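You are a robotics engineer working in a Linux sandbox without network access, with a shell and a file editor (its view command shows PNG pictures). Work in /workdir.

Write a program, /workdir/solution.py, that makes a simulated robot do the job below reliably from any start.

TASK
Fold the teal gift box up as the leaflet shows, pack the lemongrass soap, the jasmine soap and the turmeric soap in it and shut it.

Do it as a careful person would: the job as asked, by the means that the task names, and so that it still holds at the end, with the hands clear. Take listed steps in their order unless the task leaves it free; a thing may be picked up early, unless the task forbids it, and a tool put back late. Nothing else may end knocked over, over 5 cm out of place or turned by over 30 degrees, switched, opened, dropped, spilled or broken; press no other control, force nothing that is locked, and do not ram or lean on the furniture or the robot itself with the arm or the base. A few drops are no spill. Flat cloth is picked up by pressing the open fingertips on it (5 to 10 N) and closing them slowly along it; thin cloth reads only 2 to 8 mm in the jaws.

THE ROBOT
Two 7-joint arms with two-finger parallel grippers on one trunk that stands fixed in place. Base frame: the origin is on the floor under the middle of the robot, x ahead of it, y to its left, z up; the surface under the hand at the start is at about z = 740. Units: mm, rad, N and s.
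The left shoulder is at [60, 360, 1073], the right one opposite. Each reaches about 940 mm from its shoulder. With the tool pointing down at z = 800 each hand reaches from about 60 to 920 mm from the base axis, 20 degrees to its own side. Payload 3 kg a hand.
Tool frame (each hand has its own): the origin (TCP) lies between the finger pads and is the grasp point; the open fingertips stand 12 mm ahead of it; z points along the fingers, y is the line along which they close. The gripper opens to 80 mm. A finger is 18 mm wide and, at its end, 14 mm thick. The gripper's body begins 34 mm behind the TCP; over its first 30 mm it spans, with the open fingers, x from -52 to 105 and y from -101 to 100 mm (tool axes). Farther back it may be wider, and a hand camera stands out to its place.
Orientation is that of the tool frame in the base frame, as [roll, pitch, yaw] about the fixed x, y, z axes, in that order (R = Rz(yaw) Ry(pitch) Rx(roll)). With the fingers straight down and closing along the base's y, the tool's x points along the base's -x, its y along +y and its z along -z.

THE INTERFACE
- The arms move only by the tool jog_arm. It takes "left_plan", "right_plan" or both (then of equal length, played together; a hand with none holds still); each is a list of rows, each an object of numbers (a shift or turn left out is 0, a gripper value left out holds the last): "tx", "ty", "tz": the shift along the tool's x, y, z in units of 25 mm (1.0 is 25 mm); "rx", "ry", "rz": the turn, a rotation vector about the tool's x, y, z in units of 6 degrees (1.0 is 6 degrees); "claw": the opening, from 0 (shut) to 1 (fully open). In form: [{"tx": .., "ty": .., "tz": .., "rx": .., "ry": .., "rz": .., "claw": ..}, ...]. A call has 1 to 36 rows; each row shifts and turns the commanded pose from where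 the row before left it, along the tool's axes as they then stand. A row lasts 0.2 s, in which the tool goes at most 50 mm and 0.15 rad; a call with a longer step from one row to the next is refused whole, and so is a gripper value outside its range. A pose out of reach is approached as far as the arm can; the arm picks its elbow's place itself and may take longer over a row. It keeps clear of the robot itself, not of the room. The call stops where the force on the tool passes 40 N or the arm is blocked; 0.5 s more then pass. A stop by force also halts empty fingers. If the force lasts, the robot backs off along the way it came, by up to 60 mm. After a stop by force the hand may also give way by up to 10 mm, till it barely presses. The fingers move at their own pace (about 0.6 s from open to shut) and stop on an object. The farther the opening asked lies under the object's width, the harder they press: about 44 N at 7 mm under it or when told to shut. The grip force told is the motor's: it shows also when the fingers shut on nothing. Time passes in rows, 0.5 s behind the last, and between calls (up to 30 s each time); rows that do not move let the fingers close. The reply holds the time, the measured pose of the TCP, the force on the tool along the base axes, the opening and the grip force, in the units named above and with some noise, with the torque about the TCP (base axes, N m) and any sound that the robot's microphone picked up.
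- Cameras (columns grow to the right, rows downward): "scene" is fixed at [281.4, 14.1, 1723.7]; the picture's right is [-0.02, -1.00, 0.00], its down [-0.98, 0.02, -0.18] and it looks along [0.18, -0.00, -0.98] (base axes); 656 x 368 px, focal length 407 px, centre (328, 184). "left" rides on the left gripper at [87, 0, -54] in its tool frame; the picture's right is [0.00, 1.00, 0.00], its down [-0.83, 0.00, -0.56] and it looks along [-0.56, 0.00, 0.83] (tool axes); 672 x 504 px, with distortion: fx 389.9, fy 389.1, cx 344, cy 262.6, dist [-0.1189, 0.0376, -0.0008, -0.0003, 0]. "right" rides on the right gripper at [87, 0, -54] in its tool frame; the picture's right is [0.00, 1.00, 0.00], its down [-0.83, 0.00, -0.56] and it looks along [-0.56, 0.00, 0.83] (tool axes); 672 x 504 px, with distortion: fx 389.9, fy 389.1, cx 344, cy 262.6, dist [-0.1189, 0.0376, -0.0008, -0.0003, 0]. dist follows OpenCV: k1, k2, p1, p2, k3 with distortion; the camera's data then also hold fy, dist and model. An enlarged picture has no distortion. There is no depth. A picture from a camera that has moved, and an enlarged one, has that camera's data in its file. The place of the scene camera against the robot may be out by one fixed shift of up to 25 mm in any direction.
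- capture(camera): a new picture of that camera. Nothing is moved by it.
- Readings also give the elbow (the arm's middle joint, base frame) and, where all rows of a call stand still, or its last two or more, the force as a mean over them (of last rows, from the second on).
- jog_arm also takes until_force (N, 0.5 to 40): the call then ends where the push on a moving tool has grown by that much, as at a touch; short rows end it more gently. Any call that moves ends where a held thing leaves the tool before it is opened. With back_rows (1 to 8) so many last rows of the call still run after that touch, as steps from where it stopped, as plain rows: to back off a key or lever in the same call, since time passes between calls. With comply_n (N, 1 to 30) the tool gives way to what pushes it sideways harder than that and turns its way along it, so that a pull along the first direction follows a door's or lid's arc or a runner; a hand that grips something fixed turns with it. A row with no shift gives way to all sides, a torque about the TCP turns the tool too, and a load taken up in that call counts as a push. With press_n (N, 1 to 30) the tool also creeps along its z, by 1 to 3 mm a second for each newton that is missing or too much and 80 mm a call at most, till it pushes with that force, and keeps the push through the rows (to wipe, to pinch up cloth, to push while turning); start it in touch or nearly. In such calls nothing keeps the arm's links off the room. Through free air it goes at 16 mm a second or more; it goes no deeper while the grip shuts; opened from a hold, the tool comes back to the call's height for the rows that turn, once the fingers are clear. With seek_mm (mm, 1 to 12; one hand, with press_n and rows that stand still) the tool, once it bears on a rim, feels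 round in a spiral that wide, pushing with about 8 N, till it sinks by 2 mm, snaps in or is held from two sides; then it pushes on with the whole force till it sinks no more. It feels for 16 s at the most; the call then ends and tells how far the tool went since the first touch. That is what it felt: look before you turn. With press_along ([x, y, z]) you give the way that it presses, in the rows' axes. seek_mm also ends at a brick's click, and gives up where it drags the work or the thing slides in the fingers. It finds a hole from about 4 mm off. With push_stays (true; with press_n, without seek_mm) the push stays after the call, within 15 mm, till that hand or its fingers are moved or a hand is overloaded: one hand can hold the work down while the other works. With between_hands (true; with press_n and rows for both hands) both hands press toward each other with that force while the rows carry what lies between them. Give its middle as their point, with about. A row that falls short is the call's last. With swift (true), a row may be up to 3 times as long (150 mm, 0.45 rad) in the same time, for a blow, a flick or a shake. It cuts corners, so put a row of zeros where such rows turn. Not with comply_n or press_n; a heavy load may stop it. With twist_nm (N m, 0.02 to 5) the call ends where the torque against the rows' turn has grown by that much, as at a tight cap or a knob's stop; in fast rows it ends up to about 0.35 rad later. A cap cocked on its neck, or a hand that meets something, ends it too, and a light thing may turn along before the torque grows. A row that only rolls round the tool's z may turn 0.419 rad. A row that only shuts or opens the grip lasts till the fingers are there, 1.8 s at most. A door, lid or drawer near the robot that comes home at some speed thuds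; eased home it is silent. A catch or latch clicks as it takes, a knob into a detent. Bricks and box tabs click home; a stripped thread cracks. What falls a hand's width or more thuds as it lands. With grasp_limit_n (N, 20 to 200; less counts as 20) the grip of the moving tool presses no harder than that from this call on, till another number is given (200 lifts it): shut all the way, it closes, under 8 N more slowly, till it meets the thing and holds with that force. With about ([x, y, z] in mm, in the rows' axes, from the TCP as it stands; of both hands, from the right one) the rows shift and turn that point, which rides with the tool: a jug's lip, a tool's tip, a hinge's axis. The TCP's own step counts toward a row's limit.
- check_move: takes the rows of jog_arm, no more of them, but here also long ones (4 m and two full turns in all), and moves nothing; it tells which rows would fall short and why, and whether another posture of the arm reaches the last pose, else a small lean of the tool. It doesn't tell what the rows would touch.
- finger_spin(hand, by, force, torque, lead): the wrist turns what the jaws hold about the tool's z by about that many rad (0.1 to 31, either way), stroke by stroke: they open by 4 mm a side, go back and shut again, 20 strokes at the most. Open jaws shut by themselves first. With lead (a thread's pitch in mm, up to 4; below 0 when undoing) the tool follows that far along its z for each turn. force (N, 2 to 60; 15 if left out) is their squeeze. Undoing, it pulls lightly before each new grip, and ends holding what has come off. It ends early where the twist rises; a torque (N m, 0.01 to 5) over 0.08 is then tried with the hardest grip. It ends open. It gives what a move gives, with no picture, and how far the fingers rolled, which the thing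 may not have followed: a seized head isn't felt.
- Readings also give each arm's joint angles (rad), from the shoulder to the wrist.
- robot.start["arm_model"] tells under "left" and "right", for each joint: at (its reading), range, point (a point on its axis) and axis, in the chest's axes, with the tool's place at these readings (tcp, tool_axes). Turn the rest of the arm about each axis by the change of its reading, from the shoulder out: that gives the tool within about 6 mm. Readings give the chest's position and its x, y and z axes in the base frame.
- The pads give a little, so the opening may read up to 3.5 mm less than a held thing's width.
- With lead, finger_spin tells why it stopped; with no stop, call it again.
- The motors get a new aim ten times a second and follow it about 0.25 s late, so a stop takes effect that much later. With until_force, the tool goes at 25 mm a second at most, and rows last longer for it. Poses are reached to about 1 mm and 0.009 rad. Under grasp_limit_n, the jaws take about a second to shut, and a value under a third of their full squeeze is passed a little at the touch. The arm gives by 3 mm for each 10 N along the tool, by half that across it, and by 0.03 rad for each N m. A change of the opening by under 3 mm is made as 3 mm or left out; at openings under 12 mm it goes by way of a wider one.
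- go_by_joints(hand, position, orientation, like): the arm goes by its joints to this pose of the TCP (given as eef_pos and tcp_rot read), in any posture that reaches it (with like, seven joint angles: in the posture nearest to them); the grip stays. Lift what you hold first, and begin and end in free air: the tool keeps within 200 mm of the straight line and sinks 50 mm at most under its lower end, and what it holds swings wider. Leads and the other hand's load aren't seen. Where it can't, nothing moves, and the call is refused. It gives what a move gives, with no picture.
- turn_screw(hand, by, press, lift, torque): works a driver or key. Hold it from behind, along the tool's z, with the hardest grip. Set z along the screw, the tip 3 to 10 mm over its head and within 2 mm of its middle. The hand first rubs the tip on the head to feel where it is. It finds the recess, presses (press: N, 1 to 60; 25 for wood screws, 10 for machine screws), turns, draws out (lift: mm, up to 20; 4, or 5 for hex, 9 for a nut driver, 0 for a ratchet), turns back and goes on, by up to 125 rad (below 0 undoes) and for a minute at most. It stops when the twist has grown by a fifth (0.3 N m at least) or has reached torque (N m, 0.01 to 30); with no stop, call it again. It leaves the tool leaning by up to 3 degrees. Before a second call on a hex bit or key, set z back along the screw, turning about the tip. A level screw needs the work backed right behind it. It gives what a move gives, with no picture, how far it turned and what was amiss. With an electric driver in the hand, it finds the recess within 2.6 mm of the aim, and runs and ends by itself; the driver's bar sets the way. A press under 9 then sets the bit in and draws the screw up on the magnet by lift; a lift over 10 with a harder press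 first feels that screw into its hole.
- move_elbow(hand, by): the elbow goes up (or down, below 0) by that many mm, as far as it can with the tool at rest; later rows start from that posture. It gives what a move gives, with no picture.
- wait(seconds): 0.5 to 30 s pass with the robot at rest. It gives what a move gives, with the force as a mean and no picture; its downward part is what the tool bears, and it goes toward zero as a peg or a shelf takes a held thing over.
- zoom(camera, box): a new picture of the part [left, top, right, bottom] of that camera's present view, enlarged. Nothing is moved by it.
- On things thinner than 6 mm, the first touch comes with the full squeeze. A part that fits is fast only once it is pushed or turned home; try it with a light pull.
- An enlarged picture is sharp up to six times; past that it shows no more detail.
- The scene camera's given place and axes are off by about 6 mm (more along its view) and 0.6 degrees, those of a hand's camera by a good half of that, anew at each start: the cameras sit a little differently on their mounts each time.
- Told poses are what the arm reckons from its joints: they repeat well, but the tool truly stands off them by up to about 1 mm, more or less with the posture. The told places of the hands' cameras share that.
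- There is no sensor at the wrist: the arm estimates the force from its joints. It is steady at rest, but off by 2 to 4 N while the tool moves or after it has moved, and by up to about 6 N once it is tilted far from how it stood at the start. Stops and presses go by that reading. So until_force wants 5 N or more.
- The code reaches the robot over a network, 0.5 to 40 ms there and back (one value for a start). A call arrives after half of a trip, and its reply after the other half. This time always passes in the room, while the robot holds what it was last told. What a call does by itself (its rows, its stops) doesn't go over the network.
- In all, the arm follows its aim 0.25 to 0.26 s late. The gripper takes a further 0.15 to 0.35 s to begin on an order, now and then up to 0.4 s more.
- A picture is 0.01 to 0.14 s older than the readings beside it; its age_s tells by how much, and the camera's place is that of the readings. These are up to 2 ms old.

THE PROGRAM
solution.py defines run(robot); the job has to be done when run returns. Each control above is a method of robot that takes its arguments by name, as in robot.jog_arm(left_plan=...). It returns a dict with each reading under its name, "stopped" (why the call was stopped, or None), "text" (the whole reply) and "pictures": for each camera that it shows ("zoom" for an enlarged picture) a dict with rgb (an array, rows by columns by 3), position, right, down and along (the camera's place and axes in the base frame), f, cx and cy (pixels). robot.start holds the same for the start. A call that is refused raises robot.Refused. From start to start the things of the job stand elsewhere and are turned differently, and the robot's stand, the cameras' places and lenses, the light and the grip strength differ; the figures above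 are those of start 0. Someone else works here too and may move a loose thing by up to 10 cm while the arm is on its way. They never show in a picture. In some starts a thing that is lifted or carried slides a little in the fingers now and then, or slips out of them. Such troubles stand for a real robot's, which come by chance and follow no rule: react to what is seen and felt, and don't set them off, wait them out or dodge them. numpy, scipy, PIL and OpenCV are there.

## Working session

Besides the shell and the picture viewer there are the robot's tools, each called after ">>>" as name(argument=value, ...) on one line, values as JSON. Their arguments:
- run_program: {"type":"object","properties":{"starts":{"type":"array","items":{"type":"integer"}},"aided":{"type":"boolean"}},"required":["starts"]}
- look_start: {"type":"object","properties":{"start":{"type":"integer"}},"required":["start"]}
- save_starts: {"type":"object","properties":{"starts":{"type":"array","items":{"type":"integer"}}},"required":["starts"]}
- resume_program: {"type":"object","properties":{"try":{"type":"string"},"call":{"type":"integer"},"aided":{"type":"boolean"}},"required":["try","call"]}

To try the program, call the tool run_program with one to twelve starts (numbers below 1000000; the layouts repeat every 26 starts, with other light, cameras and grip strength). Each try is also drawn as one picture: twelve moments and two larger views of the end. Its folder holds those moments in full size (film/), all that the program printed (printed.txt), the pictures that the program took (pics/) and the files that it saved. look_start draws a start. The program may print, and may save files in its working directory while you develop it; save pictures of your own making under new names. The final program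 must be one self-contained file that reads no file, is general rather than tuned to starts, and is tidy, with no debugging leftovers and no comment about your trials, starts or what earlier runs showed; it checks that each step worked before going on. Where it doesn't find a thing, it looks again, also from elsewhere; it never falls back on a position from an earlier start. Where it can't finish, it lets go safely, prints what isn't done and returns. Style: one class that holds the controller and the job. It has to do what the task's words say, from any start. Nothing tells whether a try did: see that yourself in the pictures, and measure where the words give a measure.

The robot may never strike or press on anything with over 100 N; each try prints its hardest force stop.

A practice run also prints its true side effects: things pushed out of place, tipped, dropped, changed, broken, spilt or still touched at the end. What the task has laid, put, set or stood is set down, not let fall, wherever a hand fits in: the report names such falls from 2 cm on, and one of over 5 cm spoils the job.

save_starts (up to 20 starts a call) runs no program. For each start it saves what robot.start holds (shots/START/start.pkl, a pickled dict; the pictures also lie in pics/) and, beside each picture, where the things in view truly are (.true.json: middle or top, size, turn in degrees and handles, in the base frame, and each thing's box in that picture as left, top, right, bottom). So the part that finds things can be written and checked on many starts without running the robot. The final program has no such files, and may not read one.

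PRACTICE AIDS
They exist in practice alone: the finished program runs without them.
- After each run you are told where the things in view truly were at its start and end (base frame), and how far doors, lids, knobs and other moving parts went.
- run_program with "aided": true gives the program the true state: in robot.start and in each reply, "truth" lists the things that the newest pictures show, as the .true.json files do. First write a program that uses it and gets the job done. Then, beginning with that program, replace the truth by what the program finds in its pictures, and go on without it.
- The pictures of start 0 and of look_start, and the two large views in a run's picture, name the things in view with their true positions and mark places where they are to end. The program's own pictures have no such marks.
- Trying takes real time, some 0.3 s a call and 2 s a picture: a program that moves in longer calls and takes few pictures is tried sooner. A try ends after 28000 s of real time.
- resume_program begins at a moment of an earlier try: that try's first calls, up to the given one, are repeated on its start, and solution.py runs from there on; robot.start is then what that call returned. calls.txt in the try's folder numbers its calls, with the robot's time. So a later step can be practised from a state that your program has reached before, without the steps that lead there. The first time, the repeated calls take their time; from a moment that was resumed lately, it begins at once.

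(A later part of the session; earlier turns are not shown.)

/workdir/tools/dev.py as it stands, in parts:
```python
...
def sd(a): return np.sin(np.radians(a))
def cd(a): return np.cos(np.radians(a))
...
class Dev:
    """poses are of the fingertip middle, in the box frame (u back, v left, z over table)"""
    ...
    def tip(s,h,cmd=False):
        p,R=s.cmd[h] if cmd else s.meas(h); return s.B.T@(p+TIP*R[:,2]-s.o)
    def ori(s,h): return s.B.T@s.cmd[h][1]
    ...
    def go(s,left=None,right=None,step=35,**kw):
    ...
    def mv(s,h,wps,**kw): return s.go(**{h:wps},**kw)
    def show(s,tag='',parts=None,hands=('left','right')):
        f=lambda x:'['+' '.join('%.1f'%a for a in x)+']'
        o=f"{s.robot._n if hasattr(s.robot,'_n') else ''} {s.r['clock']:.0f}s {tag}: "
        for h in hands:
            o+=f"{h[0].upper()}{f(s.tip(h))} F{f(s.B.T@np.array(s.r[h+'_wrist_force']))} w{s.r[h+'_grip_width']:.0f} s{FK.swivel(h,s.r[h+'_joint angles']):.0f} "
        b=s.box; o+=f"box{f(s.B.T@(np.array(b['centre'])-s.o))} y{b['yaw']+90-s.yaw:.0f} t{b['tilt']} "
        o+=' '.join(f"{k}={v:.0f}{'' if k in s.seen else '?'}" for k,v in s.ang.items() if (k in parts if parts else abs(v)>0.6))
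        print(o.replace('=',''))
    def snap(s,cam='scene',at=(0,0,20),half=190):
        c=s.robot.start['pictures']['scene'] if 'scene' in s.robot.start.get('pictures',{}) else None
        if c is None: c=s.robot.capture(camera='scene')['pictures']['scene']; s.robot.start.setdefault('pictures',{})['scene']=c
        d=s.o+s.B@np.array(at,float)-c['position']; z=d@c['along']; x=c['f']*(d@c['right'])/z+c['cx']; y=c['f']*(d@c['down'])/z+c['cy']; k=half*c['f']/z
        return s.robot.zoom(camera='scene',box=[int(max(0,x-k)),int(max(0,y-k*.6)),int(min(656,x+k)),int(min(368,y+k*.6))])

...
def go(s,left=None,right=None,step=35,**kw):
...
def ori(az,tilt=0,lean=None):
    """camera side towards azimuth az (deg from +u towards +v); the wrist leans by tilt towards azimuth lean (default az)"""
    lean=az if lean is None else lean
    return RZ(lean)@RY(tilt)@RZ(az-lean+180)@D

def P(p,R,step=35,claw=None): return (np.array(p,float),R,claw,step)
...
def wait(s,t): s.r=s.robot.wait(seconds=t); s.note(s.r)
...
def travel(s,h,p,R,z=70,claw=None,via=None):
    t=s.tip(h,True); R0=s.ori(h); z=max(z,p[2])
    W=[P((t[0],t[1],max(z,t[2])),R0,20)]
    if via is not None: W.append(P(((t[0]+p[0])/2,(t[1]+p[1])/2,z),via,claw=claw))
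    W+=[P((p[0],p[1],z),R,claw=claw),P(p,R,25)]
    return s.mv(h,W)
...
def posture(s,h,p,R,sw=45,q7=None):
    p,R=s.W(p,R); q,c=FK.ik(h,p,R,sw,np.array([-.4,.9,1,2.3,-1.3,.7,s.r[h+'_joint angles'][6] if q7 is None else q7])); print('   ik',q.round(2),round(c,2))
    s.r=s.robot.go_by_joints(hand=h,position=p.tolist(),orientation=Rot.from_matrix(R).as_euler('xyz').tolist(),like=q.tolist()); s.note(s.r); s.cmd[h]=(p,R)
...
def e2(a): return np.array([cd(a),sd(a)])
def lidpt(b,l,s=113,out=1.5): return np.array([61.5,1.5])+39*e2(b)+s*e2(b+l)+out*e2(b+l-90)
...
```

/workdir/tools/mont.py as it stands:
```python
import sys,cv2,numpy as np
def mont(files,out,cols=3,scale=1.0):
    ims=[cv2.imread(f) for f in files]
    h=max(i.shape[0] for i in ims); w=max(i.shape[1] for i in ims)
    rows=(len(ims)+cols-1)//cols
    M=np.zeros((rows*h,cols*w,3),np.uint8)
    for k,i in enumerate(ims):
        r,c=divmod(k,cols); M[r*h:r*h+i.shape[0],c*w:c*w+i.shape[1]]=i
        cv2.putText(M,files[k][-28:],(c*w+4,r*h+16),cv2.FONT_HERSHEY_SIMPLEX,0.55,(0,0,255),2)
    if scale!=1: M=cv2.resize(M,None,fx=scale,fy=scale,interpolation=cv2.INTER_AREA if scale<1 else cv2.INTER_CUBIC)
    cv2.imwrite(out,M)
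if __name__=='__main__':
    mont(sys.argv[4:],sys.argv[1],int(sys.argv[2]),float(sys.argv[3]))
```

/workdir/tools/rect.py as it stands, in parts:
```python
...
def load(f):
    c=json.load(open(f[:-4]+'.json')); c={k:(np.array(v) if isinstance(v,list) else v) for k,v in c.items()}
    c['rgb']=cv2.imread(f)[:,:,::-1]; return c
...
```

>>> resume_program(try="049_start12", call=171, aided=true)

```text
start 12: the program ran to its end; ended at 641 s after 29 calls; force stops 0; side effects: none; picture: runs/054_start12/film.png
truly, at the start (base frame, mm): teal gift box middle [514.0, -57.0, 741.0], turned -76.0 degrees; lemongrass soap middle [485.0, 247.0, 752.0], turned -11.0 degrees; teal gift box inside top [515.0, -57.0, 743.0], turned -76.0 degrees; jasmine soap middle [645.0, 323.0, 752.0], turned -120.0 degrees; turmeric soap middle [412.0, -336.0, 752.0], turned -154.0 degrees; teal gift box right side middle [541.0, -170.0, 741.0], turned to 0.0 degrees (shut 90.0, open 0.0); teal gift box right back ear middle [619.0, -151.0, 741.0], turned to 0.0 degrees (shut 90.0, open 0.0); teal gift box right front ear middle [461.0, -189.0, 741.0], turned to 0.0 degrees (shut 90.0, open 0.0); teal gift box back wall middle [593.0, -38.0, 741.0], turned to -0.0 degrees (shut 90.0, open 0.0); teal gift box front wall middle [435.0, -76.0, 741.0], turned to -0.0 degrees (shut 90.0, open 0.0); teal gift box right lid wing middle [694.0, -123.0, 741.0], turned to 0.0 degrees (shut 90.0, open 0.0); teal gift box wall top middle [412.0, -82.0, 741.0], turned to -0.0 degrees (shut 90.0, open 0.0); teal gift box lid middle [667.0, -20.0, 741.0], turned to -0.0 degrees (shut 90.0, open 0.0); teal gift box inner wall middle [391.0, -87.0, 741.0], turned to 0.0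 degrees (shut 90.0, open 0.0); teal gift box left back ear middle [565.0, 74.0, 741.0], turned to 0.0 degrees (shut 90.0, open 0.0); teal gift box left lid wing middle [644.0, 83.0, 741.0], turned to 0.0 degrees (shut 90.0, open 0.0)
truly, at the end (base frame, mm): teal gift box middle [410.0, -80.0, 741.0], turned -81.0 degrees; lemongrass soap middle [405.0, -26.0, 755.0], turned -81.0 degrees; teal gift box inside top [412.0, -79.0, 743.0], turned -81.0 degrees; jasmine soap middle [413.0, -79.0, 755.0], turned -81.0 degrees; turmeric soap middle [422.0, -132.0, 755.0], turned -82.0 degrees; teal gift box right lid wing middle [477.0, -163.0, 824.0], turned to 90.3 degrees (shut 90.0, open 0.0); teal gift box left side middle [396.0, 16.0, 761.0], turned to 88.9 degrees (shut 90.0, open 0.0); teal gift box right side middle [424.0, -175.0, 761.0], turned to 88.9 degrees (shut 90.0, open 0.0); teal gift box wall top middle [352.0, -88.0, 781.0], turned to 79.7 degrees (shut 90.0, open 0.0); teal gift box front wall middle [349.0, -89.0, 761.0], turned to 89.3 degrees (shut 90.0, open 0.0); teal gift box inner wall middle [356.0, -88.0, 763.0], turned to 99.1 degrees (shut 90.0, open 0.0); teal gift box right back ear middle [480.0, -145.0, 761.0], turned to 85.7 degrees (shut 90.0, open 0.0); teal gift box lid flap middle [457.0, -73.0, 895.0], turned to -3.5 degrees (shut 90.0, open 0.0); teal gift box left lid wing middle [450.0, 19.0, 824.0], turned to 93.3 degrees (shut 90.0, open 0.0); teal gift box lid middle [478.0, -69.0, 826.0], turned to 55.5 degrees (shut 90.0, open 0.0); teal gift box left back ear middle [458.0, 3.0, 761.0], turned to 85.9 degrees (shut 90.0, open 0.0)
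truly, parts that move: teal gift box right side turns from 90 (shut) to 0 (open) degrees: 0 at the start, 0 to 88.9 on the way, 88.9 at the end; teal gift box right back ear turns from 90 (shut) to 0 (open) degrees: 0 at the start, 0 to 90.1 on the way, 85.7 at the end; teal gift box right front ear turns from 90 (shut) to 0 (open) degrees: 0 at the start, 0 to 89.5 on the way, 89.5 at the end; teal gift box back wall turns from 90 (shut) to 0 (open) degrees: -0 at the start, -0 to 90.7 on the way, 79.5 at the end; teal gift box front wall turns from 90 (shut) to 0 (open) degrees: -0 at the start, -0 to 89.3 on the way, 89.3 at the end; teal gift box right lid wing turns from 90 (shut) to 0 (open) degrees: 0 at the start, 0 to 90.3 on the way, 90.3 at the end; teal gift box wall top turns from 90 (shut) to 0 (open) degrees: -0 at the start, -0 to 79.7 on the way, 79.7 at the end; teal gift box lid turns from 90 (shut) to 0 (open) degrees: -0 at the start, -0 to 93 on the way, 55.5 at the end
53 LID64
12 589s near: L[-69.7 21.0 81.0] F[0.0 -1.0 0.9] w0 s-26 R[8.8 -24.5 69.0] F[0.1 -0.5 3.6] w0 s52 box[0.4 -0.1 1.0] y-0 t0 LW94 RW90 WT80 BW91 FL53 LID64
13 591s tuck 75: L[-63.3 20.3 68.7] F[-0.9 -0.0 2.9] w0 s-27 R[8.6 -24.5 68.5] F[0.1 0.1 2.0] w0 s52 box[0.4 -0.1 1.0] y-0 t0 LW94 RW90 WT80 BW87 FL67 LID69
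14 592s tuck 112: L[-52.6 20.7 63.1] F[-4.1 1.4 0.9] w0 s-27 R[9.3 -24.3 68.9] F[2.2 -0.9 3.5] w0 s52 box[5.5 0.0 1.0] y-1 t0 LW94 RW90 WT80 BW84 FL80 LID73
15 594s l 70: L[-57.4 20.6 56.0] F[-0.8 -1.1 0.4] w0 s-28 R[4.8 -25.2 64.4] F[1.8 2.0 2.9] w0 s52 box[5.4 -1.0 1.0] y-1 t0 LW94 RW90 WT80 BW86 FL74 LID75
16 595s l 74: L[-57.0 20.3 48.7] F[-0.5 0.3 3.3] w0 s-28 R[3.2 -25.2 59.6] F[-1.4 0.8 0.7] w0 s52 box[7.3 -1.3 1.0] y-1 t0 LW94 RW90 WT80 BW85 FL70 LID80
17 596s l 78: L[-57.9 20.7 47.6] F[-1.8 0.1 0.7] w0 s-28 R[2.9 -25.2 57.6] F[-0.4 -0.7 9.3] w0 s52 box[7.3 -1.3 1.0] y-1 t0 LW94 RW90 WT80 BW85 FL65 LID82
18 597s l 81: L[-57.0 20.8 47.5] F[-0.1 -0.2 1.1] w0 s-28 R[1.4 -25.5 51.9] F[-1.7 -0.5 4.7] w0 s52 box[7.3 -1.3 1.0] y-1 t0 LW94 RW90 WT80 BW86 FL46 LID87
19 601s gone: L[-130.2 150.7 110.6] F[-0.5 0.1 1.3] w0 s4 R[1.6 -25.4 51.4] F[-0.6 1.2 2.6] w0 s52 box[7.3 -1.3 1.0] y-1 t0 LW94 RW90 WT80 BW86 FL44 LID87
20 603s l 84: L[-130.2 150.7 110.6] F[-0.4 0.1 1.4] w0 s4 R[0.7 -25.2 49.8] F[-0.6 0.1 6.5] w0 s52 box[7.3 -1.3 1.0] y-1 t0 LW94 RW90 WT80 BW87 FL36 LID88
21 604s l 87: L[-130.2 150.7 110.6] F[-0.3 0.1 1.4] w0 s4 R[0.9 -25.2 48.1] F[-0.6 -0.1 11.1] w0 s52 box[7.3 -1.3 1.0] y-1 t0 LW94 RW90 WT80 BW87 FL26 LID89
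22 606s l 90: L[-130.3 150.6 110.7] F[-0.4 -0.0 1.4] w0 s4 R[0.9 -25.2 46.5] F[-2.0 -1.0 18.7] w0 s52 box[7.3 -1.3 1.0] y-1 t0 LW94 RW90 WT80 BW87 FL13 LID91
23 607s l 92: L[-130.4 150.8 110.7] F[-0.4 -0.1 1.5] w0 s4 R[0.7 -25.1 45.1] F[-2.8 -1.2 21.8] w0 s52 box[7.3 -1.3 1.0] y-1 t0 LW93 RW90 WT80 BW86 FL-10 LID92
24 614s w: L[-130.3 150.7 110.7] F[-0.4 0.1 1.5] w0 s4 R[0.7 -25.1 44.2] F[-2.3 -0.8 18.9] w0 s52 box[7.3 -1.3 1.0] y-1 t0 LW93 RW90 WT80 BW87 FL-28 LID93
25 616s up: L[-130.1 150.6 110.6] F[-0.7 0.2 1.5] w0 s4 R[1.5 -25.5 52.8] F[-0.9 1.7 0.9] w0 s52 box[7.3 -1.3 1.0] y-1 t0 LW93 RW90 WT80 BW86 FL-6 LID86
26 618s up: L[-130.1 150.6 110.6] F[-0.7 0.1 1.4] w0 s4 R[1.4 -25.8 93.3] F[0.0 0.6 -1.0] w0 s52 box[7.3 -1.3 1.0] y-1 t0 LW93 RW90 WT80 BW80 FL-5 LID67
28 641s end: L[-129.8 150.9 110.6] F[-0.2 -0.2 0.7] w0 s4 R[-0.3 -200.2 160.2] F[-0.8 1.9 0.6] w0 s55 box[7.3 -1.3 1.0] y-1 t0 LW93 RW90 WT80 BW80? FL-4 LID56
```

```bash
cd /workdir; cat >> tools/dev.py <<'EOF'
def shut(d,f0=54):
    h='right'; K=('BW','LID','FL','RW','LW','WT'); sh=lambda t:d.show(t,parts=K)
    V=-25; RR=lambda rho:ori(-90,rho,0)
    def pt(c,rho,off,st=8):
        p=np.array(c)+off*np.array([cd(rho),-sd(rho)]); return P((p[0],V,p[1]),RR(rho),st)
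    def on(phi,st=8):
        b=np.interp(phi,(48,80,100),(48,77,90)); l=phi-b; s=np.interp(phi,(60,100,140),(97,90,85)); rho=np.interp(phi,(70,130),(10,35))
        if phi<=75: c=lidpt(b,l); return pt((c[0]+1.5*cd(phi)-16*sd(rho),c[1]-16*cd(rho)),rho,53.5,st)
        return pt(lidpt(b,l,s),rho,53.5,st)
    A=np.array([63.,25])
    def rock(l,st=3):
        rs=np.linspace(0,50,501); f=[((A+80*np.array([-cd(r),sd(r)])-lidpt(90,l,0))@e2(l)) for r in rs]
        return pt(A,np.interp(0,f,rs),-40,st)
    print([np.round(rock(l)[0],1) for l in (60,66,78,90)],on(140)[0],on(145)[0])
    d.travel(h,(100,-200,170),ori(-90),claw=80); d.posture(h,(120,-150,170),RR(10),55)
    H=ori(180,30); d.travel('left',(-120,120,100),ori(120),claw=70); d.travel('left',(-85,0,20),H,z=80); d.mv('left',[P((-71,0,12),H,3)])
    w=on(40); d.travel(h,w[0],w[1],z=170)
    d.mv(h,[on(p) for p in np.arange(46,101,6)]); sh('phi 100')
    d.mv(h,[on(p) for p in np.arange(105,146,5)]); sh('phi 145')
    d.mv(h,[rock(62,4),rock(66),{}]); sh('rock 66')
    d.mv('left',[P((-100,0,20),H,claw=0),P((-110,20,70),H)])
    T=ori(180,30); Hh=lidpt(90,66,113,0)
    def tk(f,r=20,st=3):
        c=Hh+r*e2(156+f)+1.5*e2(66+f); return P((c[0]-7.6,25,c[1]-4.4),T,st)
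    d.mv('left',[P(tk(35)[0]+[-40,0,0],T),tk(35,st=10)])
    for a,b in ((45,75),(80,116)):
        d.mv('left',[tk(f) for f in np.linspace(a,b,5)]+[{}]); sh('tuck %d'%b)
    for l in (70,74,78,81):
        Hh=lidpt(90,l,113,0); z=max(Hh[1]-20,51); d.go(left=[P((-47.5-7.6,25,z-4.4),T,3),{}],right=[rock(l),{}]); sh('l %d'%l)
    d.mv('left',[P((-100,25,70),T,10),P((-130,150,110),ori(110))]); sh('gone')
    for l in (84,87,90,92):
        d.mv(h,[rock(l,1),{}]); sh('l %d'%l)
    d.wait(6); sh('w')
    d.mv(h,[rock(80,2),{}]); sh('up'); d.mv(h,[P(d.tip(h)+[15,0,40],d.ori(h),6)]); sh('up'); d.travel(h,(0,-200,160),ori(-90),z=160); d.wait(20); sh('end'); d.snap(half=120)
Dev.shut=shut
EOF
```

```text
(no output)
```

>>> resume_program(try="049_start12", call=171, aided=true)

```text
start 12: the program ran to its end; ended at 643 s after 29 calls; force stops 0; side effects: none; picture: runs/055_start12/film.png
truly, at the start (base frame, mm): teal gift box middle [514.0, -57.0, 741.0], turned -76.0 degrees; lemongrass soap middle [485.0, 247.0, 752.0], turned -11.0 degrees; teal gift box inside top [515.0, -57.0, 743.0], turned -76.0 degrees; jasmine soap middle [645.0, 323.0, 752.0], turned -120.0 degrees; turmeric soap middle [412.0, -336.0, 752.0], turned -154.0 degrees; teal gift box right side middle [541.0, -170.0, 741.0], turned to 0.0 degrees (shut 90.0, open 0.0); teal gift box right back ear middle [619.0, -151.0, 741.0], turned to 0.0 degrees (shut 90.0, open 0.0); teal gift box right front ear middle [461.0, -189.0, 741.0], turned to 0.0 degrees (shut 90.0, open 0.0); teal gift box back wall middle [593.0, -38.0, 741.0], turned to -0.0 degrees (shut 90.0, open 0.0); teal gift box front wall middle [435.0, -76.0, 741.0], turned to -0.0 degrees (shut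 90.0, open 0.0); teal gift box right lid wing middle [694.0, -123.0, 741.0], turned to 0.0 degrees (shut 90.0, open 0.0); teal gift box wall top middle [412.0, -82.0, 741.0], turned to -0.0 degrees (shut 90.0, open 0.0); teal gift box lid middle [667.0, -20.0, 741.0], turned to -0.0 degrees (shut 90.0, open 0.0); teal gift box inner wall middle [391.0, -87.0, 741.0], turned to 0.0 degrees (shut 90.0, open 0.0); teal gift box left back ear middle [565.0, 74.0, 741.0], turned to 0.0 degrees (shut 90.0, open 0.0); teal gift box left lid wing middle [644.0, 83.0, 741.0], turned to 0.0 degrees (shut 90.0, open 0.0)
truly, at the end (base frame, mm): teal gift box middle [404.0, -80.0, 741.0], turned -82.0 degrees; lemongrass soap middle [401.0, -27.0, 755.0], turned -82.0 degrees; teal gift box inside top [405.0, -80.0, 743.0], turned -82.0 degrees; jasmine soap middle [408.0, -79.0, 755.0], turned -82.0 degrees; turmeric soap middle [417.0, -133.0, 755.0], turned -83.0 degrees; teal gift box right lid wing middle [473.0, -164.0, 827.0], turned to 90.3 degrees (shut 90.0, open 0.0); teal gift box left side middle [391.0, 16.0, 761.0], turned to 88.7 degrees (shut 90.0, open 0.0); teal gift box right side middle [416.0, -176.0, 761.0], turned to 88.7 degrees (shut 90.0, open 0.0); teal gift box wall top middle [346.0, -88.0, 781.0], turned to 79.7 degrees (shut 90.0, open 0.0); teal gift box front wall middle [342.0, -88.0, 761.0], turned to 89.3 degrees (shut 90.0, open 0.0); teal gift box inner wall middle [349.0, -88.0, 763.0], turned to 99.1 degrees (shut 90.0, open 0.0); teal gift box right back ear middle [473.0, -147.0, 761.0], turned to 85.6 degrees (shut 90.0, open 0.0); teal gift box lid flap middle [455.0, -73.0, 896.0], turned to 16.2 degrees (shut 90.0, open 0.0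); teal gift box left lid wing middle [449.0, 18.0, 827.0], turned to 94.2 degrees (shut 90.0, open 0.0); teal gift box lid middle [476.0, -71.0, 827.0], turned to 51.4 degrees (shut 90.0, open 0.0); teal gift box left back ear middle [453.0, 2.0, 761.0], turned to 85.9 degrees (shut 90.0, open 0.0)
truly, parts that move: teal gift box right side turns from 90 (shut) to 0 (open) degrees: 0 at the start, 0 to 88.7 on the way, 88.7 at the end; teal gift box right back ear turns from 90 (shut) to 0 (open) degrees: 0 at the start, 0 to 90.1 on the way, 85.6 at the end; teal gift box right front ear turns from 90 (shut) to 0 (open) degrees: 0 at the start, 0 to 89.5 on the way, 89.5 at the end; teal gift box back wall turns from 90 (shut) to 0 (open) degrees: -0 at the start, -0 to 90.7 on the way, 76.7 at the end; teal gift box front wall turns from 90 (shut) to 0 (open) degrees: -0 at the start, -0 to 89.4 on the way, 89.3 at the end; teal gift box right lid wing turns from 90 (shut) to 0 (open) degrees: 0 at the start, 0 to 90.3 on the way, 90.3 at the end; teal gift box wall top turns from 90 (shut) to 0 (open) degrees: -0 at the start, -0 to 79.7 on the way, 79.7 at the end; teal gift box lid turns from 90 (shut) to 0 (open) degrees: -0 at the start, -0 to 87 on the way, 51.4 at the end
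 F[-8.4 1.9 -0.5] w70 s-26 R[33.6 -25.0 51.2] F[8.6 1.0 8.4] w79 s60 box[-0.4 0.3 1.0] y-1 t0 LW94? RW90 WT80 BW85 FL15 LID68
13 592s tuck 75: L[-66.1 25.4 67.7] F[-8.2 1.6 -1.5] w0 s-27 R[33.8 -25.6 51.1] F[9.2 -0.2 5.9] w79 s60 box[1.4 -1.1 1.0] y-2 t0 LW94 RW90 WT80 BW86 FL51 LID67
14 595s tuck 116: L[-54.4 25.7 61.0] F[-9.9 1.4 -5.5] w0 s-27 R[35.2 -25.4 54.1] F[12.2 -1.3 13.0] w79 s60 box[2.6 -0.3 1.0] y-3 t0 LW94 RW90 WT80 BW87 FL83 LID63
15 596s l 70: L[-58.2 26.5 53.1] F[-8.7 2.6 -6.4] w0 s-28 R[32.6 -24.8 51.4] F[9.2 -0.6 13.7] w79 s60 box[2.6 -0.3 1.0] y-3 t0 LW94 RW90 WT80 BW90 FL81 LID64
16 598s l 74: L[-58.2 26.7 45.1] F[-9.9 2.6 -5.8] w0 s-28 R[31.8 -24.7 49.6] F[9.4 -0.2 15.9] w79 s59 box[2.6 -0.3 1.0] y-3 t0 LW94 RW90 WT80 BW91 FL85 LID67
17 599s l 78: L[-59.2 26.8 42.9] F[-11.2 2.4 -10.2] w0 s-28 R[31.9 -25.0 50.5] F[12.9 -0.9 20.8] w79 s59 box[2.6 -0.3 1.0] y-3 t0 LW94 RW90 WT80 BW91 FL83 LID68
18 600s l 81: L[-60.0 27.0 41.8] F[-13.4 2.6 -13.3] w0 s-28 R[32.4 -24.8 51.2] F[16.9 -1.6 27.6] w78 s58 box[2.6 -0.3 1.0] y-3 t0 LW94 RW90 WT80 BW91 FL81 LID69
19 604s gone: L[-129.8 150.7 110.5] F[0.7 0.4 0.9] w0 s4 R[25.4 -24.7 40.0] F[-0.7 0.6 1.5] w80 s58 box[0.4 -0.9 1.0] y-3 t0 LW94? RW90 WT80 BW91 FL15 LID79
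20 605s l 84: L[-129.5 150.8 110.4] F[0.2 0.6 1.6] w0 s4 R[24.5 -24.8 37.6] F[0.2 0.9 2.3] w80 s57 box[0.4 -0.9 1.0] y-3 t0 LW94? RW90 WT80 BW91 FL15 LID83
21 606s l 87: L[-129.5 150.8 110.5] F[0.3 0.6 1.5] w0 s4 R[24.1 -24.6 36.0] F[-0.1 0.8 0.7] w80 s56 box[-0.5 -0.7 1.0] y-3 t0 LW94? RW90 WT80 BW90 FL15 LID86
22 608s l 90: L[-129.6 150.8 110.5] F[0.2 0.6 1.6] w0 s4 R[24.2 -24.5 36.1] F[2.2 3.1 8.8] w79 s55 box[-0.5 -0.7 1.0] y-3 t0 LW94? RW90 WT80 BW91 FL13 LID87
23 609s l 92: L[-129.6 150.8 110.5] F[0.1 0.6 1.6] w0 s4 R[24.6 -24.6 36.7] F[1.0 -0.7 14.1] w80 s54 box[-0.5 -0.7 1.0] y-3 t0 LW94? RW90 WT80 BW91 FL9 LID87
24 615s w: L[-129.6 150.8 110.5] F[0.2 0.7 1.7] w0 s4 R[24.6 -24.6 36.6] F[0.9 -0.7 14.0] w80 s54 box[-0.5 -0.7 1.0] y-3 t0 LW94? RW90 WT80 BW91 FL9 LID87
25 617s up: L[-129.5 150.8 110.4] F[0.4 0.8 1.8] w0 s4 R[25.5 -24.8 40.3] F[-0.3 -0.3 2.6] w80 s58 box[-0.5 -0.7 1.0] y-3 t0 LW94? RW90 WT80 BW88 FL15 LID82
26 619s up: L[-129.5 150.8 110.4] F[0.2 0.8 1.8] w0 s4 R[40.0 -25.3 80.8] F[-1.0 0.6 0.8] w80 s57 box[-0.5 -0.7 1.0] y-3 t0 LW94 RW90 WT80 BW77 FL15 LID66
28 642s end: L[-129.6 150.7 110.4] F[-0.1 1.5 1.6] w0 s4 R[-0.7 -200.5 160.2] F[-0.7 0.2 0.6] w80 s58 box[-0.5 -0.7 1.0] y-3 t0 LW94 RW90 WT80 BW77? FL16 LID51
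```

```bash
cd /workdir; head -8 runs/055_start12/printed.txt | cut -c1-260;
```

```text
[array([ 32.5, -25. ,  50.8]), array([ 30.2, -25. ,  47.9]), array([ 26.4, -25. ,  41.1]), array([ 23.9, -25. ,  33.5])] [ 41.17503812 -25.          65.59967414] [ 36.55707526 -25.          59.79638581]
   ik [-1.    0.96  1.46  2.12 -0.94  1.3  -0.81] 0.0
8 582s phi 100: L[-72.1 0.4 13.1] F[-1.9 -0.5 0.3] w70 s-24 R[96.7 -25.2 109.5] F[0.1 0.5 0.9] w79 s59 box[-0.4 0.3 1.0] y-1 t0 LW94? RW90 WT80 BW91 FL54 LID9
9 586s phi 145: L[-72.1 0.5 13.1] F[-0.9 -0.1 0.5] w70 s-24 R[36.5 -25.1 61.0] F[0.2 0.5 2.8] w80 s60 box[-0.4 0.3 1.0] y-1 t0 LW94? RW90 WT80 BW91 FL54 LID53
10 587s rock 66: L[-74.8 -0.3 13.2] F[-8.4 1.9 -0.5] w70 s-26 R[33.6 -25.0 51.2] F[8.6 1.0 8.4] w79 s60 box[-0.4 0.3 1.0] y-1 t0 LW94? RW90 WT80 BW85 FL15 LID68
13 592s tuck 75: L[-66.1 25.4 67.7] F[-8.2 1.6 -1.5] w0 s-27 R[33.8 -25.6 51.1] F[9.2 -0.2 5.9] w79 s60 box[1.4 -1.1 1.0] y-2 t0 LW94 RW90 WT80 BW86 FL51 LID67
14 595s tuck 116: L[-54.4 25.7 61.0] F[-9.9 1.4 -5.5] w0 s-27 R[35.2 -25.4 54.1] F[12.2 -1.3 13.0] w79 s60 box[2.6 -0.3 1.0] y-3 t0 LW94 RW90 WT80 BW87 FL83 LID63
15 596s l 70: L[-58.2 26.5 53.1] F[-8.7 2.6 -6.4] w0 s-28 R[32.6 -24.8 51.4] F[9.2 -0.6 13.7] w79 s60 box[2.6 -0.3 1.0] y-3 t0 LW94 RW90 WT80 BW90 FL81 LID64
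```

```bash
cd /workdir; python3 - <<'EOF'
s=open('tools/dev.py').read()
i=s.rindex("    d.mv(h,[rock(62,4),rock(66),{}])"); j=s.rindex("    d.mv('left',[P((-100,25,70),T,10)")
s=s[:i]+'''    d.mv('left',[P((-110,0,20),H,claw=0),P((-120,25,70),H)])
    d.mv(h,[rock(62,4),rock(66),{}]); sh('rock 66')
    T=ori(180,30); Hh=lidpt(90,66,113,0)
    def tk(f,l=66,r=22,st=3):
        c=lidpt(90,l,113,0)+r*e2(90+l+f)+1.5*e2(l+f); return P((c[0]-7.6,25,max(c[1],51.5)-4.4),T,st)
    d.mv('left',[P(tk(35)[0]+[-30,0,0],T),tk(35,st=10)])
    def both(a,b):
        W=[]
        for hh,w in (('left',a),('right',b)):
            off=(d.tip(hh,True)-d.tip(hh))*[1,0,1]; W.append([P(w[0]+off,w[1],w[3]),{}])
        d.go(left=W[0],right=W[1])
    for f in (55,70,85,100,112,114):
        both(tk(f),rock(66)); sh('tuck %d'%f)
    for l,f,r in ((69,112,23),(72,109,23),(74,107,21),(76,105,17),(78,103,14)):
        both(tk(f,l,r),rock(l)); sh('l %d'%l)
'''+s[j:]
open('tools/dev.py','w').write(s)
EOF
```

```text
(no output)
```

>>> resume_program(try="049_start12", call=171, aided=true)

```text
start 12: the program ran to its end; ended at 647 s after 34 calls; force stops 0; side effects: none; picture: runs/056_start12/film.png
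truly, at the start (base frame, mm): teal gift box middle [514.0, -57.0, 741.0], turned -76.0 degrees; lemongrass soap middle [485.0, 247.0, 752.0], turned -11.0 degrees; teal gift box inside top [515.0, -57.0, 743.0], turned -76.0 degrees; jasmine soap middle [645.0, 323.0, 752.0], turned -120.0 degrees; turmeric soap middle [412.0, -336.0, 752.0], turned -154.0 degrees; teal gift box right side middle [541.0, -170.0, 741.0], turned to 0.0 degrees (shut 90.0, open 0.0); teal gift box right back ear middle [619.0, -151.0, 741.0], turned to 0.0 degrees (shut 90.0, open 0.0); teal gift box right front ear middle [461.0, -189.0, 741.0], turned to 0.0 degrees (shut 90.0, open 0.0); teal gift box back wall middle [593.0, -38.0, 741.0], turned to -0.0 degrees (shut 90.0, open 0.0); teal gift box front wall middle [435.0, -76.0, 741.0], turned to -0.0 degrees (shut 90.0, open 0.0); teal gift box right lid wing middle [694.0, -123.0, 741.0], turned to 0.0 degrees (shut 90.0, open 0.0); teal gift box wall top middle [412.0, -82.0, 741.0], turned to -0.0 degrees (shut 90.0, open 0.0); teal gift box lid middle [667.0, -20.0, 741.0], turned to -0.0 degrees (shut 90.0, open 0.0); teal gift box inner wall middle [391.0, -87.0, 741.0], turned to 0.0 degrees (shut 90.0, open 0.0); teal gift box left back ear middle [565.0, 74.0, 741.0], turned to 0.0 degrees (shut 90.0, open 0.0); teal gift box left lid wing middle [644.0, 83.0, 741.0], turned to 0.0 degrees (shut 90.0, open 0.0)
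truly, at the end (base frame, mm): teal gift box middle [402.0, -79.0, 741.0], turned -84.0 degrees; lemongrass soap middle [400.0, -25.0, 755.0], turned -83.0 degrees; teal gift box inside top [404.0, -79.0, 743.0], turned -84.0 degrees; jasmine soap middle [406.0, -78.0, 755.0], turned -83.0 degrees; turmeric soap middle [414.0, -132.0, 755.0], turned -84.0 degrees; teal gift box left side middle [391.0, 17.0, 761.0], turned to 89.3 degrees (shut 90.0, open 0.0); teal gift box left lid wing middle [397.0, 12.0, 765.0], turned to 93.2 degrees (shut 90.0, open 0.0); teal gift box wall top middle [344.0, -85.0, 781.0], turned to 79.7 degrees (shut 90.0, open 0.0); teal gift box right lid wing middle [417.0, -170.0, 765.0], turned to 90.3 degrees (shut 90.0, open 0.0); teal gift box right side middle [413.0, -175.0, 761.0], turned to 89.3 degrees (shut 90.0, open 0.0); teal gift box front wall middle [341.0, -86.0, 761.0], turned to 89.3 degrees (shut 90.0, open 0.0); teal gift box inner wall middle [348.0, -85.0, 763.0], turned to 99.1 degrees (shut 90.0, open 0.0); teal gift box lid flap middle [352.0, -84.0, 763.0], turned to 84.9 degrees (shut 90.0, open 0.0); teal gift box right back ear middle [468.0, -146.0, 761.0], turned to 89.6 degrees (shut 90.0, open 0.0); teal gift box lid middle [409.0, -78.0, 779.0], turned to 94.4 degrees (shut 90.0, open 0.0); teal gift box left back ear middle [452.0, 2.0, 761.0], turned to 89.6 degrees (shut 90.0, open 0.0)
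truly, parts that move: teal gift box right side turns from 90 (shut) to 0 (open) degrees: 0 at the start, 0 to 89.3 on the way, 89.3 at the end; teal gift box right back ear turns from 90 (shut) to 0 (open) degrees: 0 at the start, 0 to 90.1 on the way, 89.6 at the end; teal gift box right front ear turns from 90 (shut) to 0 (open) degrees: 0 at the start, 0 to 89.5 on the way, 89.5 at the end; teal gift box back wall turns from 90 (shut) to 0 (open) degrees: -0 at the start, -0 to 90.7 on the way, 86.9 at the end; teal gift box front wall turns from 90 (shut) to 0 (open) degrees: -0 at the start, -0 to 89.3 on the way, 89.3 at the end; teal gift box right lid wing turns from 90 (shut) to 0 (open) degrees: 0 at the start, 0 to 90.3 on the way, 90.3 at the end; teal gift box wall top turns from 90 (shut) to 0 (open) degrees: -0 at the start, -0 to 79.7 on the way, 79.7 at the end; teal gift box lid turns from 90 (shut) to 0 (open) degrees: -0 at the start, -0 to 94.4 on the way, 94.4 at the end
2: L[-52.5 25.2 59.5] F[-4.9 0.3 1.8] w0 s-27 R[31.0 -24.9 48.3] F[6.2 -0.6 2.8] w80 s60 box[-1.5 -0.5 1.0] y-2 t0 LW94 RW90 WT80 BW84 FL100 LID73
18 598s tuck 114: L[-51.0 24.6 60.3] F[-5.7 0.9 1.4] w0 s-27 R[30.8 -25.0 47.9] F[7.3 -0.2 4.6] w80 s60 box[-1.5 -0.5 1.0] y-2 t0 LW94 RW90 WT80 BW84 FL104 LID73
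19 599s l 69: L[-52.5 24.9 53.2] F[-3.6 -0.1 0.6] w0 s-28 R[27.9 -25.3 46.6] F[4.9 -0.2 1.5] w80 s60 box[-2.3 0.6 1.0] y-3 t0 LW94 RW90 WT80 BW84 FL107 LID75
20 600s l 72: L[-54.2 24.7 48.5] F[-2.8 0.4 1.5] w0 s-28 R[27.7 -24.7 44.3] F[2.1 1.6 2.9] w80 s59 box[-2.3 0.6 1.0] y-3 t0 LW94 RW90 WT80 BW84 FL104 LID78
21 602s l 74: L[-55.6 25.1 46.9] F[-3.2 0.5 1.5] w0 s-28 R[26.9 -24.9 42.8] F[2.2 0.5 1.6] w80 s59 box[-2.3 0.6 1.0] y-3 t0 LW94 RW90 WT80 BW85 FL100 LID79
22 602s l 76: L[-57.2 24.7 47.3] F[-3.7 1.3 1.5] w0 s-28 R[26.7 -25.2 41.8] F[2.5 0.8 0.4] w80 s59 box[-1.3 0.5 1.0] y-4 t0 LW94 RW90 WT80 BW85 FL93 LID81
23 603s l 78: L[-56.9 24.8 47.3] F[-3.2 1.2 1.7] w0 s-28 R[26.5 -25.4 41.0] F[2.4 1.0 1.2] w80 s58 box[-0.4 0.3 1.0] y-5 t0 LW93 RW90 WT80 BW85 FL90 LID82
24 607s gone: L[-129.5 151.1 110.0] F[0.5 0.6 1.0] w0 s4 R[26.1 -24.6 41.3] F[0.8 0.3 -0.2] w80 s58 box[-2.3 0.6 1.0] y-5 t0 LW93? RW90 WT80 BW85 FL90 LID82
25 609s l 84: L[-129.8 151.0 110.4] F[-0.1 0.2 0.9] w0 s4 R[24.8 -25.2 38.2] F[-1.5 0.8 2.9] w80 s56 box[-2.3 0.6 1.0] y-5 t0 LW93? RW90 WT80 BW86 FL90 LID87
26 610s l 87: L[-129.8 151.0 110.4] F[0.1 0.3 1.5] w0 s4 R[24.4 -24.8 36.6] F[0.3 -0.3 2.1] w80 s56 box[-2.3 0.6 1.0] y-5 t0 LW93? RW90 WT80 BW86 FL89 LID89
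27 611s l 90: L[-129.8 151.0 110.4] F[-0.1 0.7 1.6] w0 s4 R[24.1 -24.8 34.6] F[0.0 0.2 3.3] w80 s55 box[-2.3 0.6 1.0] y-5 t0 LW93? RW90 WT80 BW87 FL87 LID92
28 612s l 92: L[-129.8 151.0 110.4] F[0.1 0.8 1.6] w0 s4 R[24.0 -25.1 33.4] F[-0.2 1.0 3.6] w80 s55 box[-2.3 0.6 1.0] y-5 t0 LW93? RW90 WT80 BW87 FL86 LID94
29 619s w: L[-129.8 151.0 110.4] F[0.1 0.6 1.6] w0 s4 R[24.0 -24.7 32.4] F[0.0 0.6 2.2] w80 s55 box[-2.3 0.6 1.0] y-5 t0 LW93? RW90 WT80 BW87 FL85 LID94
30 621s up: L[-129.7 151.0 110.4] F[-0.0 0.9 1.7] w0 s4 R[25.7 -24.9 39.9] F[0.1 0.1 -0.2] w80 s57 box[-2.3 0.6 1.0] y-5 t0 LW93? RW90 WT80 BW87 FL85 LID94
31 623s up: L[-129.8 151.0 110.4] F[-0.1 0.8 1.3] w0 s4 R[41.1 -24.6 79.5] F[0.2 0.4 0.7] w80 s58 box[-2.3 0.6 1.0] y-5 t0 LW93? RW90 WT80 BW87 FL85 LID94
33 646s end: L[-129.8 151.2 110.3] F[-0.2 -0.7 1.7] w0 s4 R[-0.0 -200.0 160.1] F[-0.8 -0.6 0.3] w80 s58 box[-2.3 0.6 1.0] y-5 t0 LW93 RW90 WT80 BW87? FL85 LID94
```

```bash
cd /workdir; head -11 runs/056_start12/printed.txt | cut -c1-230; python3 tools/mont.py v/m.png 2 1 runs/056_start12/pics/*zoom*.png runs/056_start12/film/11*
```

```text
[array([ 32.5, -25. ,  50.8]), array([ 30.2, -25. ,  47.9]), array([ 26.4, -25. ,  41.1]), array([ 23.9, -25. ,  33.5])] [ 41.17503812 -25.          65.59967414] [ 36.55707526 -25.          59.79638581]
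   ik [-1.    0.96  1.46  2.12 -0.94  1.3  -0.81] 0.0
8 582s phi 100: L[-72.0 0.3 13.0] F[-0.0 -0.2 0.2] w70 s-25 R[96.8 -25.4 109.8] F[0.6 1.0 0.8] w79 s58 box[-0.4 0.3 2.0] y-1 t0 LW94? RW90 WT80 BW91 FL54 LID9
9 586s phi 145: L[-72.1 0.3 13.0] F[-1.2 -0.3 0.7] w70 s-25 R[36.2 -24.8 60.7] F[0.7 2.6 2.5] w80 s60 box[-0.5 -0.7 1.0] y-1 t0 LW94? RW90 WT80 BW91 FL53 LID53
11 589s rock 66: L[-120.2 25.9 71.1] F[-0.2 -0.5 0.6] w0 s-26 R[30.1 -24.6 48.7] F[0.9 1.7 2.5] w80 s60 box[-1.5 -0.5 1.0] y-1 t0 LW94? RW90 WT80 BW91 FL53 LID64
13 592s tuck 55: L[-69.4 25.1 73.0] F[-1.0 -0.7 1.3] w0 s-27 R[29.3 -25.0 47.5] F[0.4 1.8 1.0] w80 s61 box[-1.5 -0.5 1.0] y-1 t0 LW94 RW90 WT80 BW91 FL56 LID65
14 593s tuck 70: L[-65.6 25.5 67.1] F[-1.2 0.9 2.4] w0 s-27 R[30.4 -24.4 47.5] F[0.4 1.5 0.0] w80 s61 box[-0.5 -0.7 1.0] y-1 t0 LW94 RW90 WT80 BW88 FL65 LID69
15 594s tuck 85: L[-62.3 25.0 63.3] F[-1.5 0.4 3.0] w0 s-27 R[30.8 -24.6 48.4] F[1.5 1.0 -0.7] w80 s61 box[-0.5 -0.7 1.0] y-1 t0 LW94 RW90 WT80 BW86 FL75 LID71
16 596s tuck 100: L[-55.7 24.5 61.6] F[-3.7 -0.6 2.8] w0 s-27 R[31.3 -25.0 48.4] F[3.9 0.1 1.4] w80 s61 box[-0.5 -0.7 1.0] y-2 t0 LW94 RW90 WT80 BW84 FL90 LID73
17 597s tuck 112: L[-52.5 25.2 59.5] F[-4.9 0.3 1.8] w0 s-27 R[31.0 -24.9 48.3] F[6.2 -0.6 2.8] w80 s60 box[-1.5 -0.5 1.0] y-2 t0 LW94 RW90 WT80 BW84 FL100 LID73
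18 598s tuck 114: L[-51.0 24.6 60.3] F[-5.7 0.9 1.4] w0 s-27 R[30.8 -25.0 47.9] F[7.3 -0.2 4.6] w80 s60 box[-1.5 -0.5 1.0] y-2 t0 LW94 RW90 WT80 BW84 FL104 LID73
```

View /workdir/v/m.png

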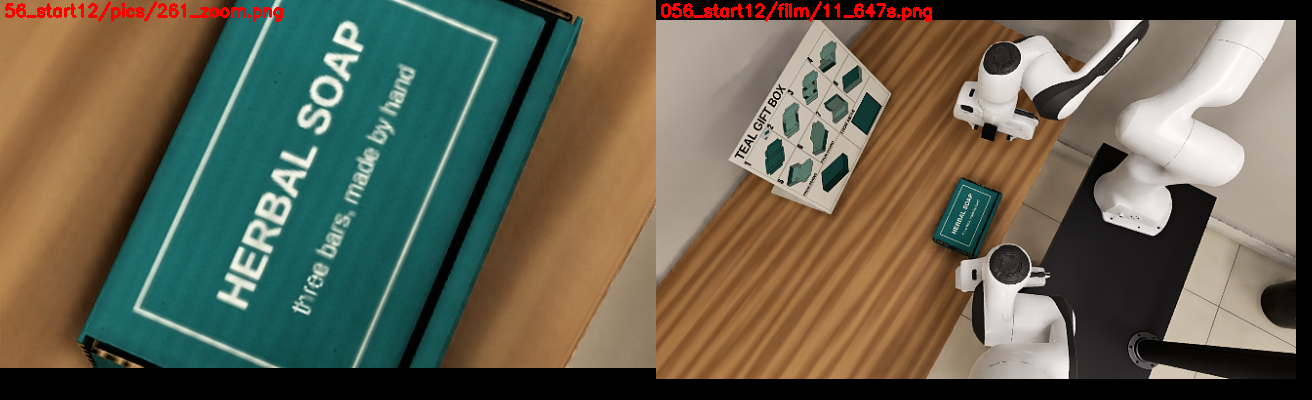

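```bash
cd /workdir; python3 - <<'EOF'
import json,glob,numpy as np,pickle
P=json.load(open('tools/poses.json'))
for k in range(26):
    T={}
    for f in glob.glob(f'shots/{k}/pics/*.true.json'):
        for t in json.load(open(f))['things']: T[t['name']]=t
    s=pickle.load(open(f'shots/{k}/start.pkl','rb')); c=s['pictures']['scene']
    o='%2d box %4.0f %4.0f %4.0f |'%(k,*P[k])
    for n in T:
        if 'soap' in n and 'goal' not in n: o+=' %s %.0f %.0f'%(n[0],*T[n]['centre'][:2])
        elif 'box' not in n and 'goal' not in n: o+=' [%s %.0f %.0f %.0f]'%(n[:6],*T[n]['centre'][:2],T[n]['yaw'])
    print(o,'cam',np.round(c['position']).astype(int),int(c['f']),c['rgb'].shape[:2],'L',np.round(s['left_eef_pos']).astype(int),'R',np.round(s['right_eef_pos']).astype(int))
print(list(s.keys()))
EOF
```

```text
 0 box  400   65   10 | l 513 276 j 374 290 t 471 -196 cam [ 281   14 1724] 407 (368, 656) L [ 543  409 1024] R [ 408  -48 1056]
 1 box  489  -67   12 | l 382 108 j 631 248 t 620 -338 cam [  98 -309 2015] 505 (368, 656) L [ 549  146 1066] R [ 546 -206  987]
 2 box  455 -158   -3 | l 378 214 j 608 71 t 564 -378 cam [ 232 -252 1696] 370 (368, 656) L [ 407   55 1066] R [ 434 -351 1024]
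 3 box  385  -37  -16 | l 389 320 j 547 276 t 344 -287 [leafle 799 70 -90] cam [  83 -115 1704] 440 (368, 656) L [559 315 997] R [ 587 -226 1018]
 4 box  491  -46   49 | l 496 284 j 633 313 t 558 -288 [leafle 894 -121 -89] cam [ 325   80 1724] 337 (368, 656) L [504 257 990] R [ 624 -211 1068]
 5 box  438  -41 -167 | l 280 259 j 514 263 t 488 -206 [leafle 777 6 -99] cam [  91   -9 2103] 505 (368, 656) L [ 530  251 1081] R [ 622 -279 1046]
 6 box  446  114  -47 | l 296 347 j 401 323 t 407 -227 cam [   7  191 2079] 505 (368, 656) L [ 436  337 1048] R [483 -44 993]
 7 box  489 -127  124 | l 544 174 t 449 -439 cam [ 334  -27 1724] 470 (368, 656) L [ 480   65 1009] R [ 477 -258 1058]
 8 box  553  -82 -147 | l 549 249 j 368 118 t 680 -288 cam [ 223  -84 1648] 467 (368, 656) L [ 494  219 1079] R [ 598 -289 1030]
 9 box  592   47   24 | l 552 245 j 662 285 t 599 -249 cam [ 269  -66 1641] 374 (368, 656) L [482 226 993] R [ 647 -196 1041]
10 box  419 -248  100 | j 622 115 t 404 -482 cam [ 246 -629 1641] 363 (368, 656) L [ 536    9 1033] R [ 439 -333 1001]
11 box  360 -174  -13 | l 522 87 j 415 214 t 339 -400 cam [  96  -82 1726] 439 (368, 656) L [548 101 976] R [ 475 -410 1009]
12 box  514  -57   14 | l 485 247 j 645 323 t 412 -336 cam [ 250  156 1784] 390 (368, 656) L [ 568  325 1006] R [ 553 -153 1045]
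13 box  440  145   14 | l 572 351 j 362 428 t 551 -146 [leafle 802 16 -92] cam [ 160  -87 2058] 505 (368, 656) L [ 477  438 1048] R [513 -56 990]
14 box  411   28    9 | l 305 237 j 425 207 t 452 -254 [leafle 765 110 -77] cam [ 282  -42 1717] 339 (368, 656) L [556 272 983] R [ 574 -128 1018]
15 box  379   36   37 | l 419 272 j 568 270 t 445 -225 [leafle 759 90 -87] cam [ 206  -23 1670] 354 (368, 656) L [574 342 984] R [ 593 -136  989]
16 box  435  -24   31 | l 508 238 j 671 235 t 566 -230 [leafle 891 -106 -91] cam [ 378  138 1747] 351 (368, 656) L [ 527  317 1001] R [ 614 -215 1046]
17 box  421   -2   12 | l 464 238 j 617 192 t 590 -236 cam [ -48 -309 2320] 505 (368, 656) L [ 458  266 1069] R [ 540 -139  983]
18 box  414  -62  -20 | l 593 157 j 471 240 t 476 -271 [leafle 814 -15 -91] cam [ 204   30 1658] 443 (368, 656) L [ 507  256 1034] R [ 598 -299 1001]
19 box  417  -84  -24 | l 365 200 j 579 105 t 347 -315 [leafle 804 -170 -92] cam [ 275  -16 1733] 315 (368, 656) L [ 670  147 1062] R [ 528 -363 1041]
20 box  411  -29  -20 | l 629 75 j 507 219 t 613 -371 [leafle 835 -151 -91] cam [ 249   92 1711] 395 (368, 656) L [ 572  250 1076] R [ 536 -203 1076]
21 box  518 -179  -16 | l 706 102 j 465 70 t 452 -456 cam [ 190 -194 2050] 505 (368, 656) L [ 409   40 1047] R [ 523 -322 1001]
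22 box  331  -62    1 | l 368 156 j 498 189 t 258 -241 [leafle 786 66 -90] cam [ -51 -212 2047] 505 (368, 656) L [500 166 976] R [ 477 -203  984]
23 box  390   -9   -9 | l 386 365 j 497 265 t 468 -222 [leafle 737 -106 -100] cam [ -11  935 1650] 505 (368, 656) L [ 572  296 1036] R [ 552 -154 1056]
24 box  502  -13  177 | l 520 193 j 378 224 t 679 -290 [leafle 872 -81 -89] cam [ 385   24 1710] 347 (368, 656) L [ 614  249 1049] R [ 621 -310 1007]
25 box  573  -23   -9 | l 693 177 j 658 277 t 687 -366 cam [ 524  106 1715] 425 (368, 656) L [ 454  252 1040] R [ 581 -307 1002]
['stopped', 'text', 'clock', 'left_eef_pos', 'left_tcp_rot', 'left_wrist_force', 'left_ft_torque', 'left_grip_width', 'left_grasp_force', 'left_joint angles', 'left_elbow', 'right_eef_pos', 'right_tcp_rot', 'right_wrist_force', 'right_ft_torque', 'right_grip_width', 'right_grasp_force', 'right_joint angles', 'right_elbow', 'chest position', 'chest axes', 'pictures', 'arm_model']
```

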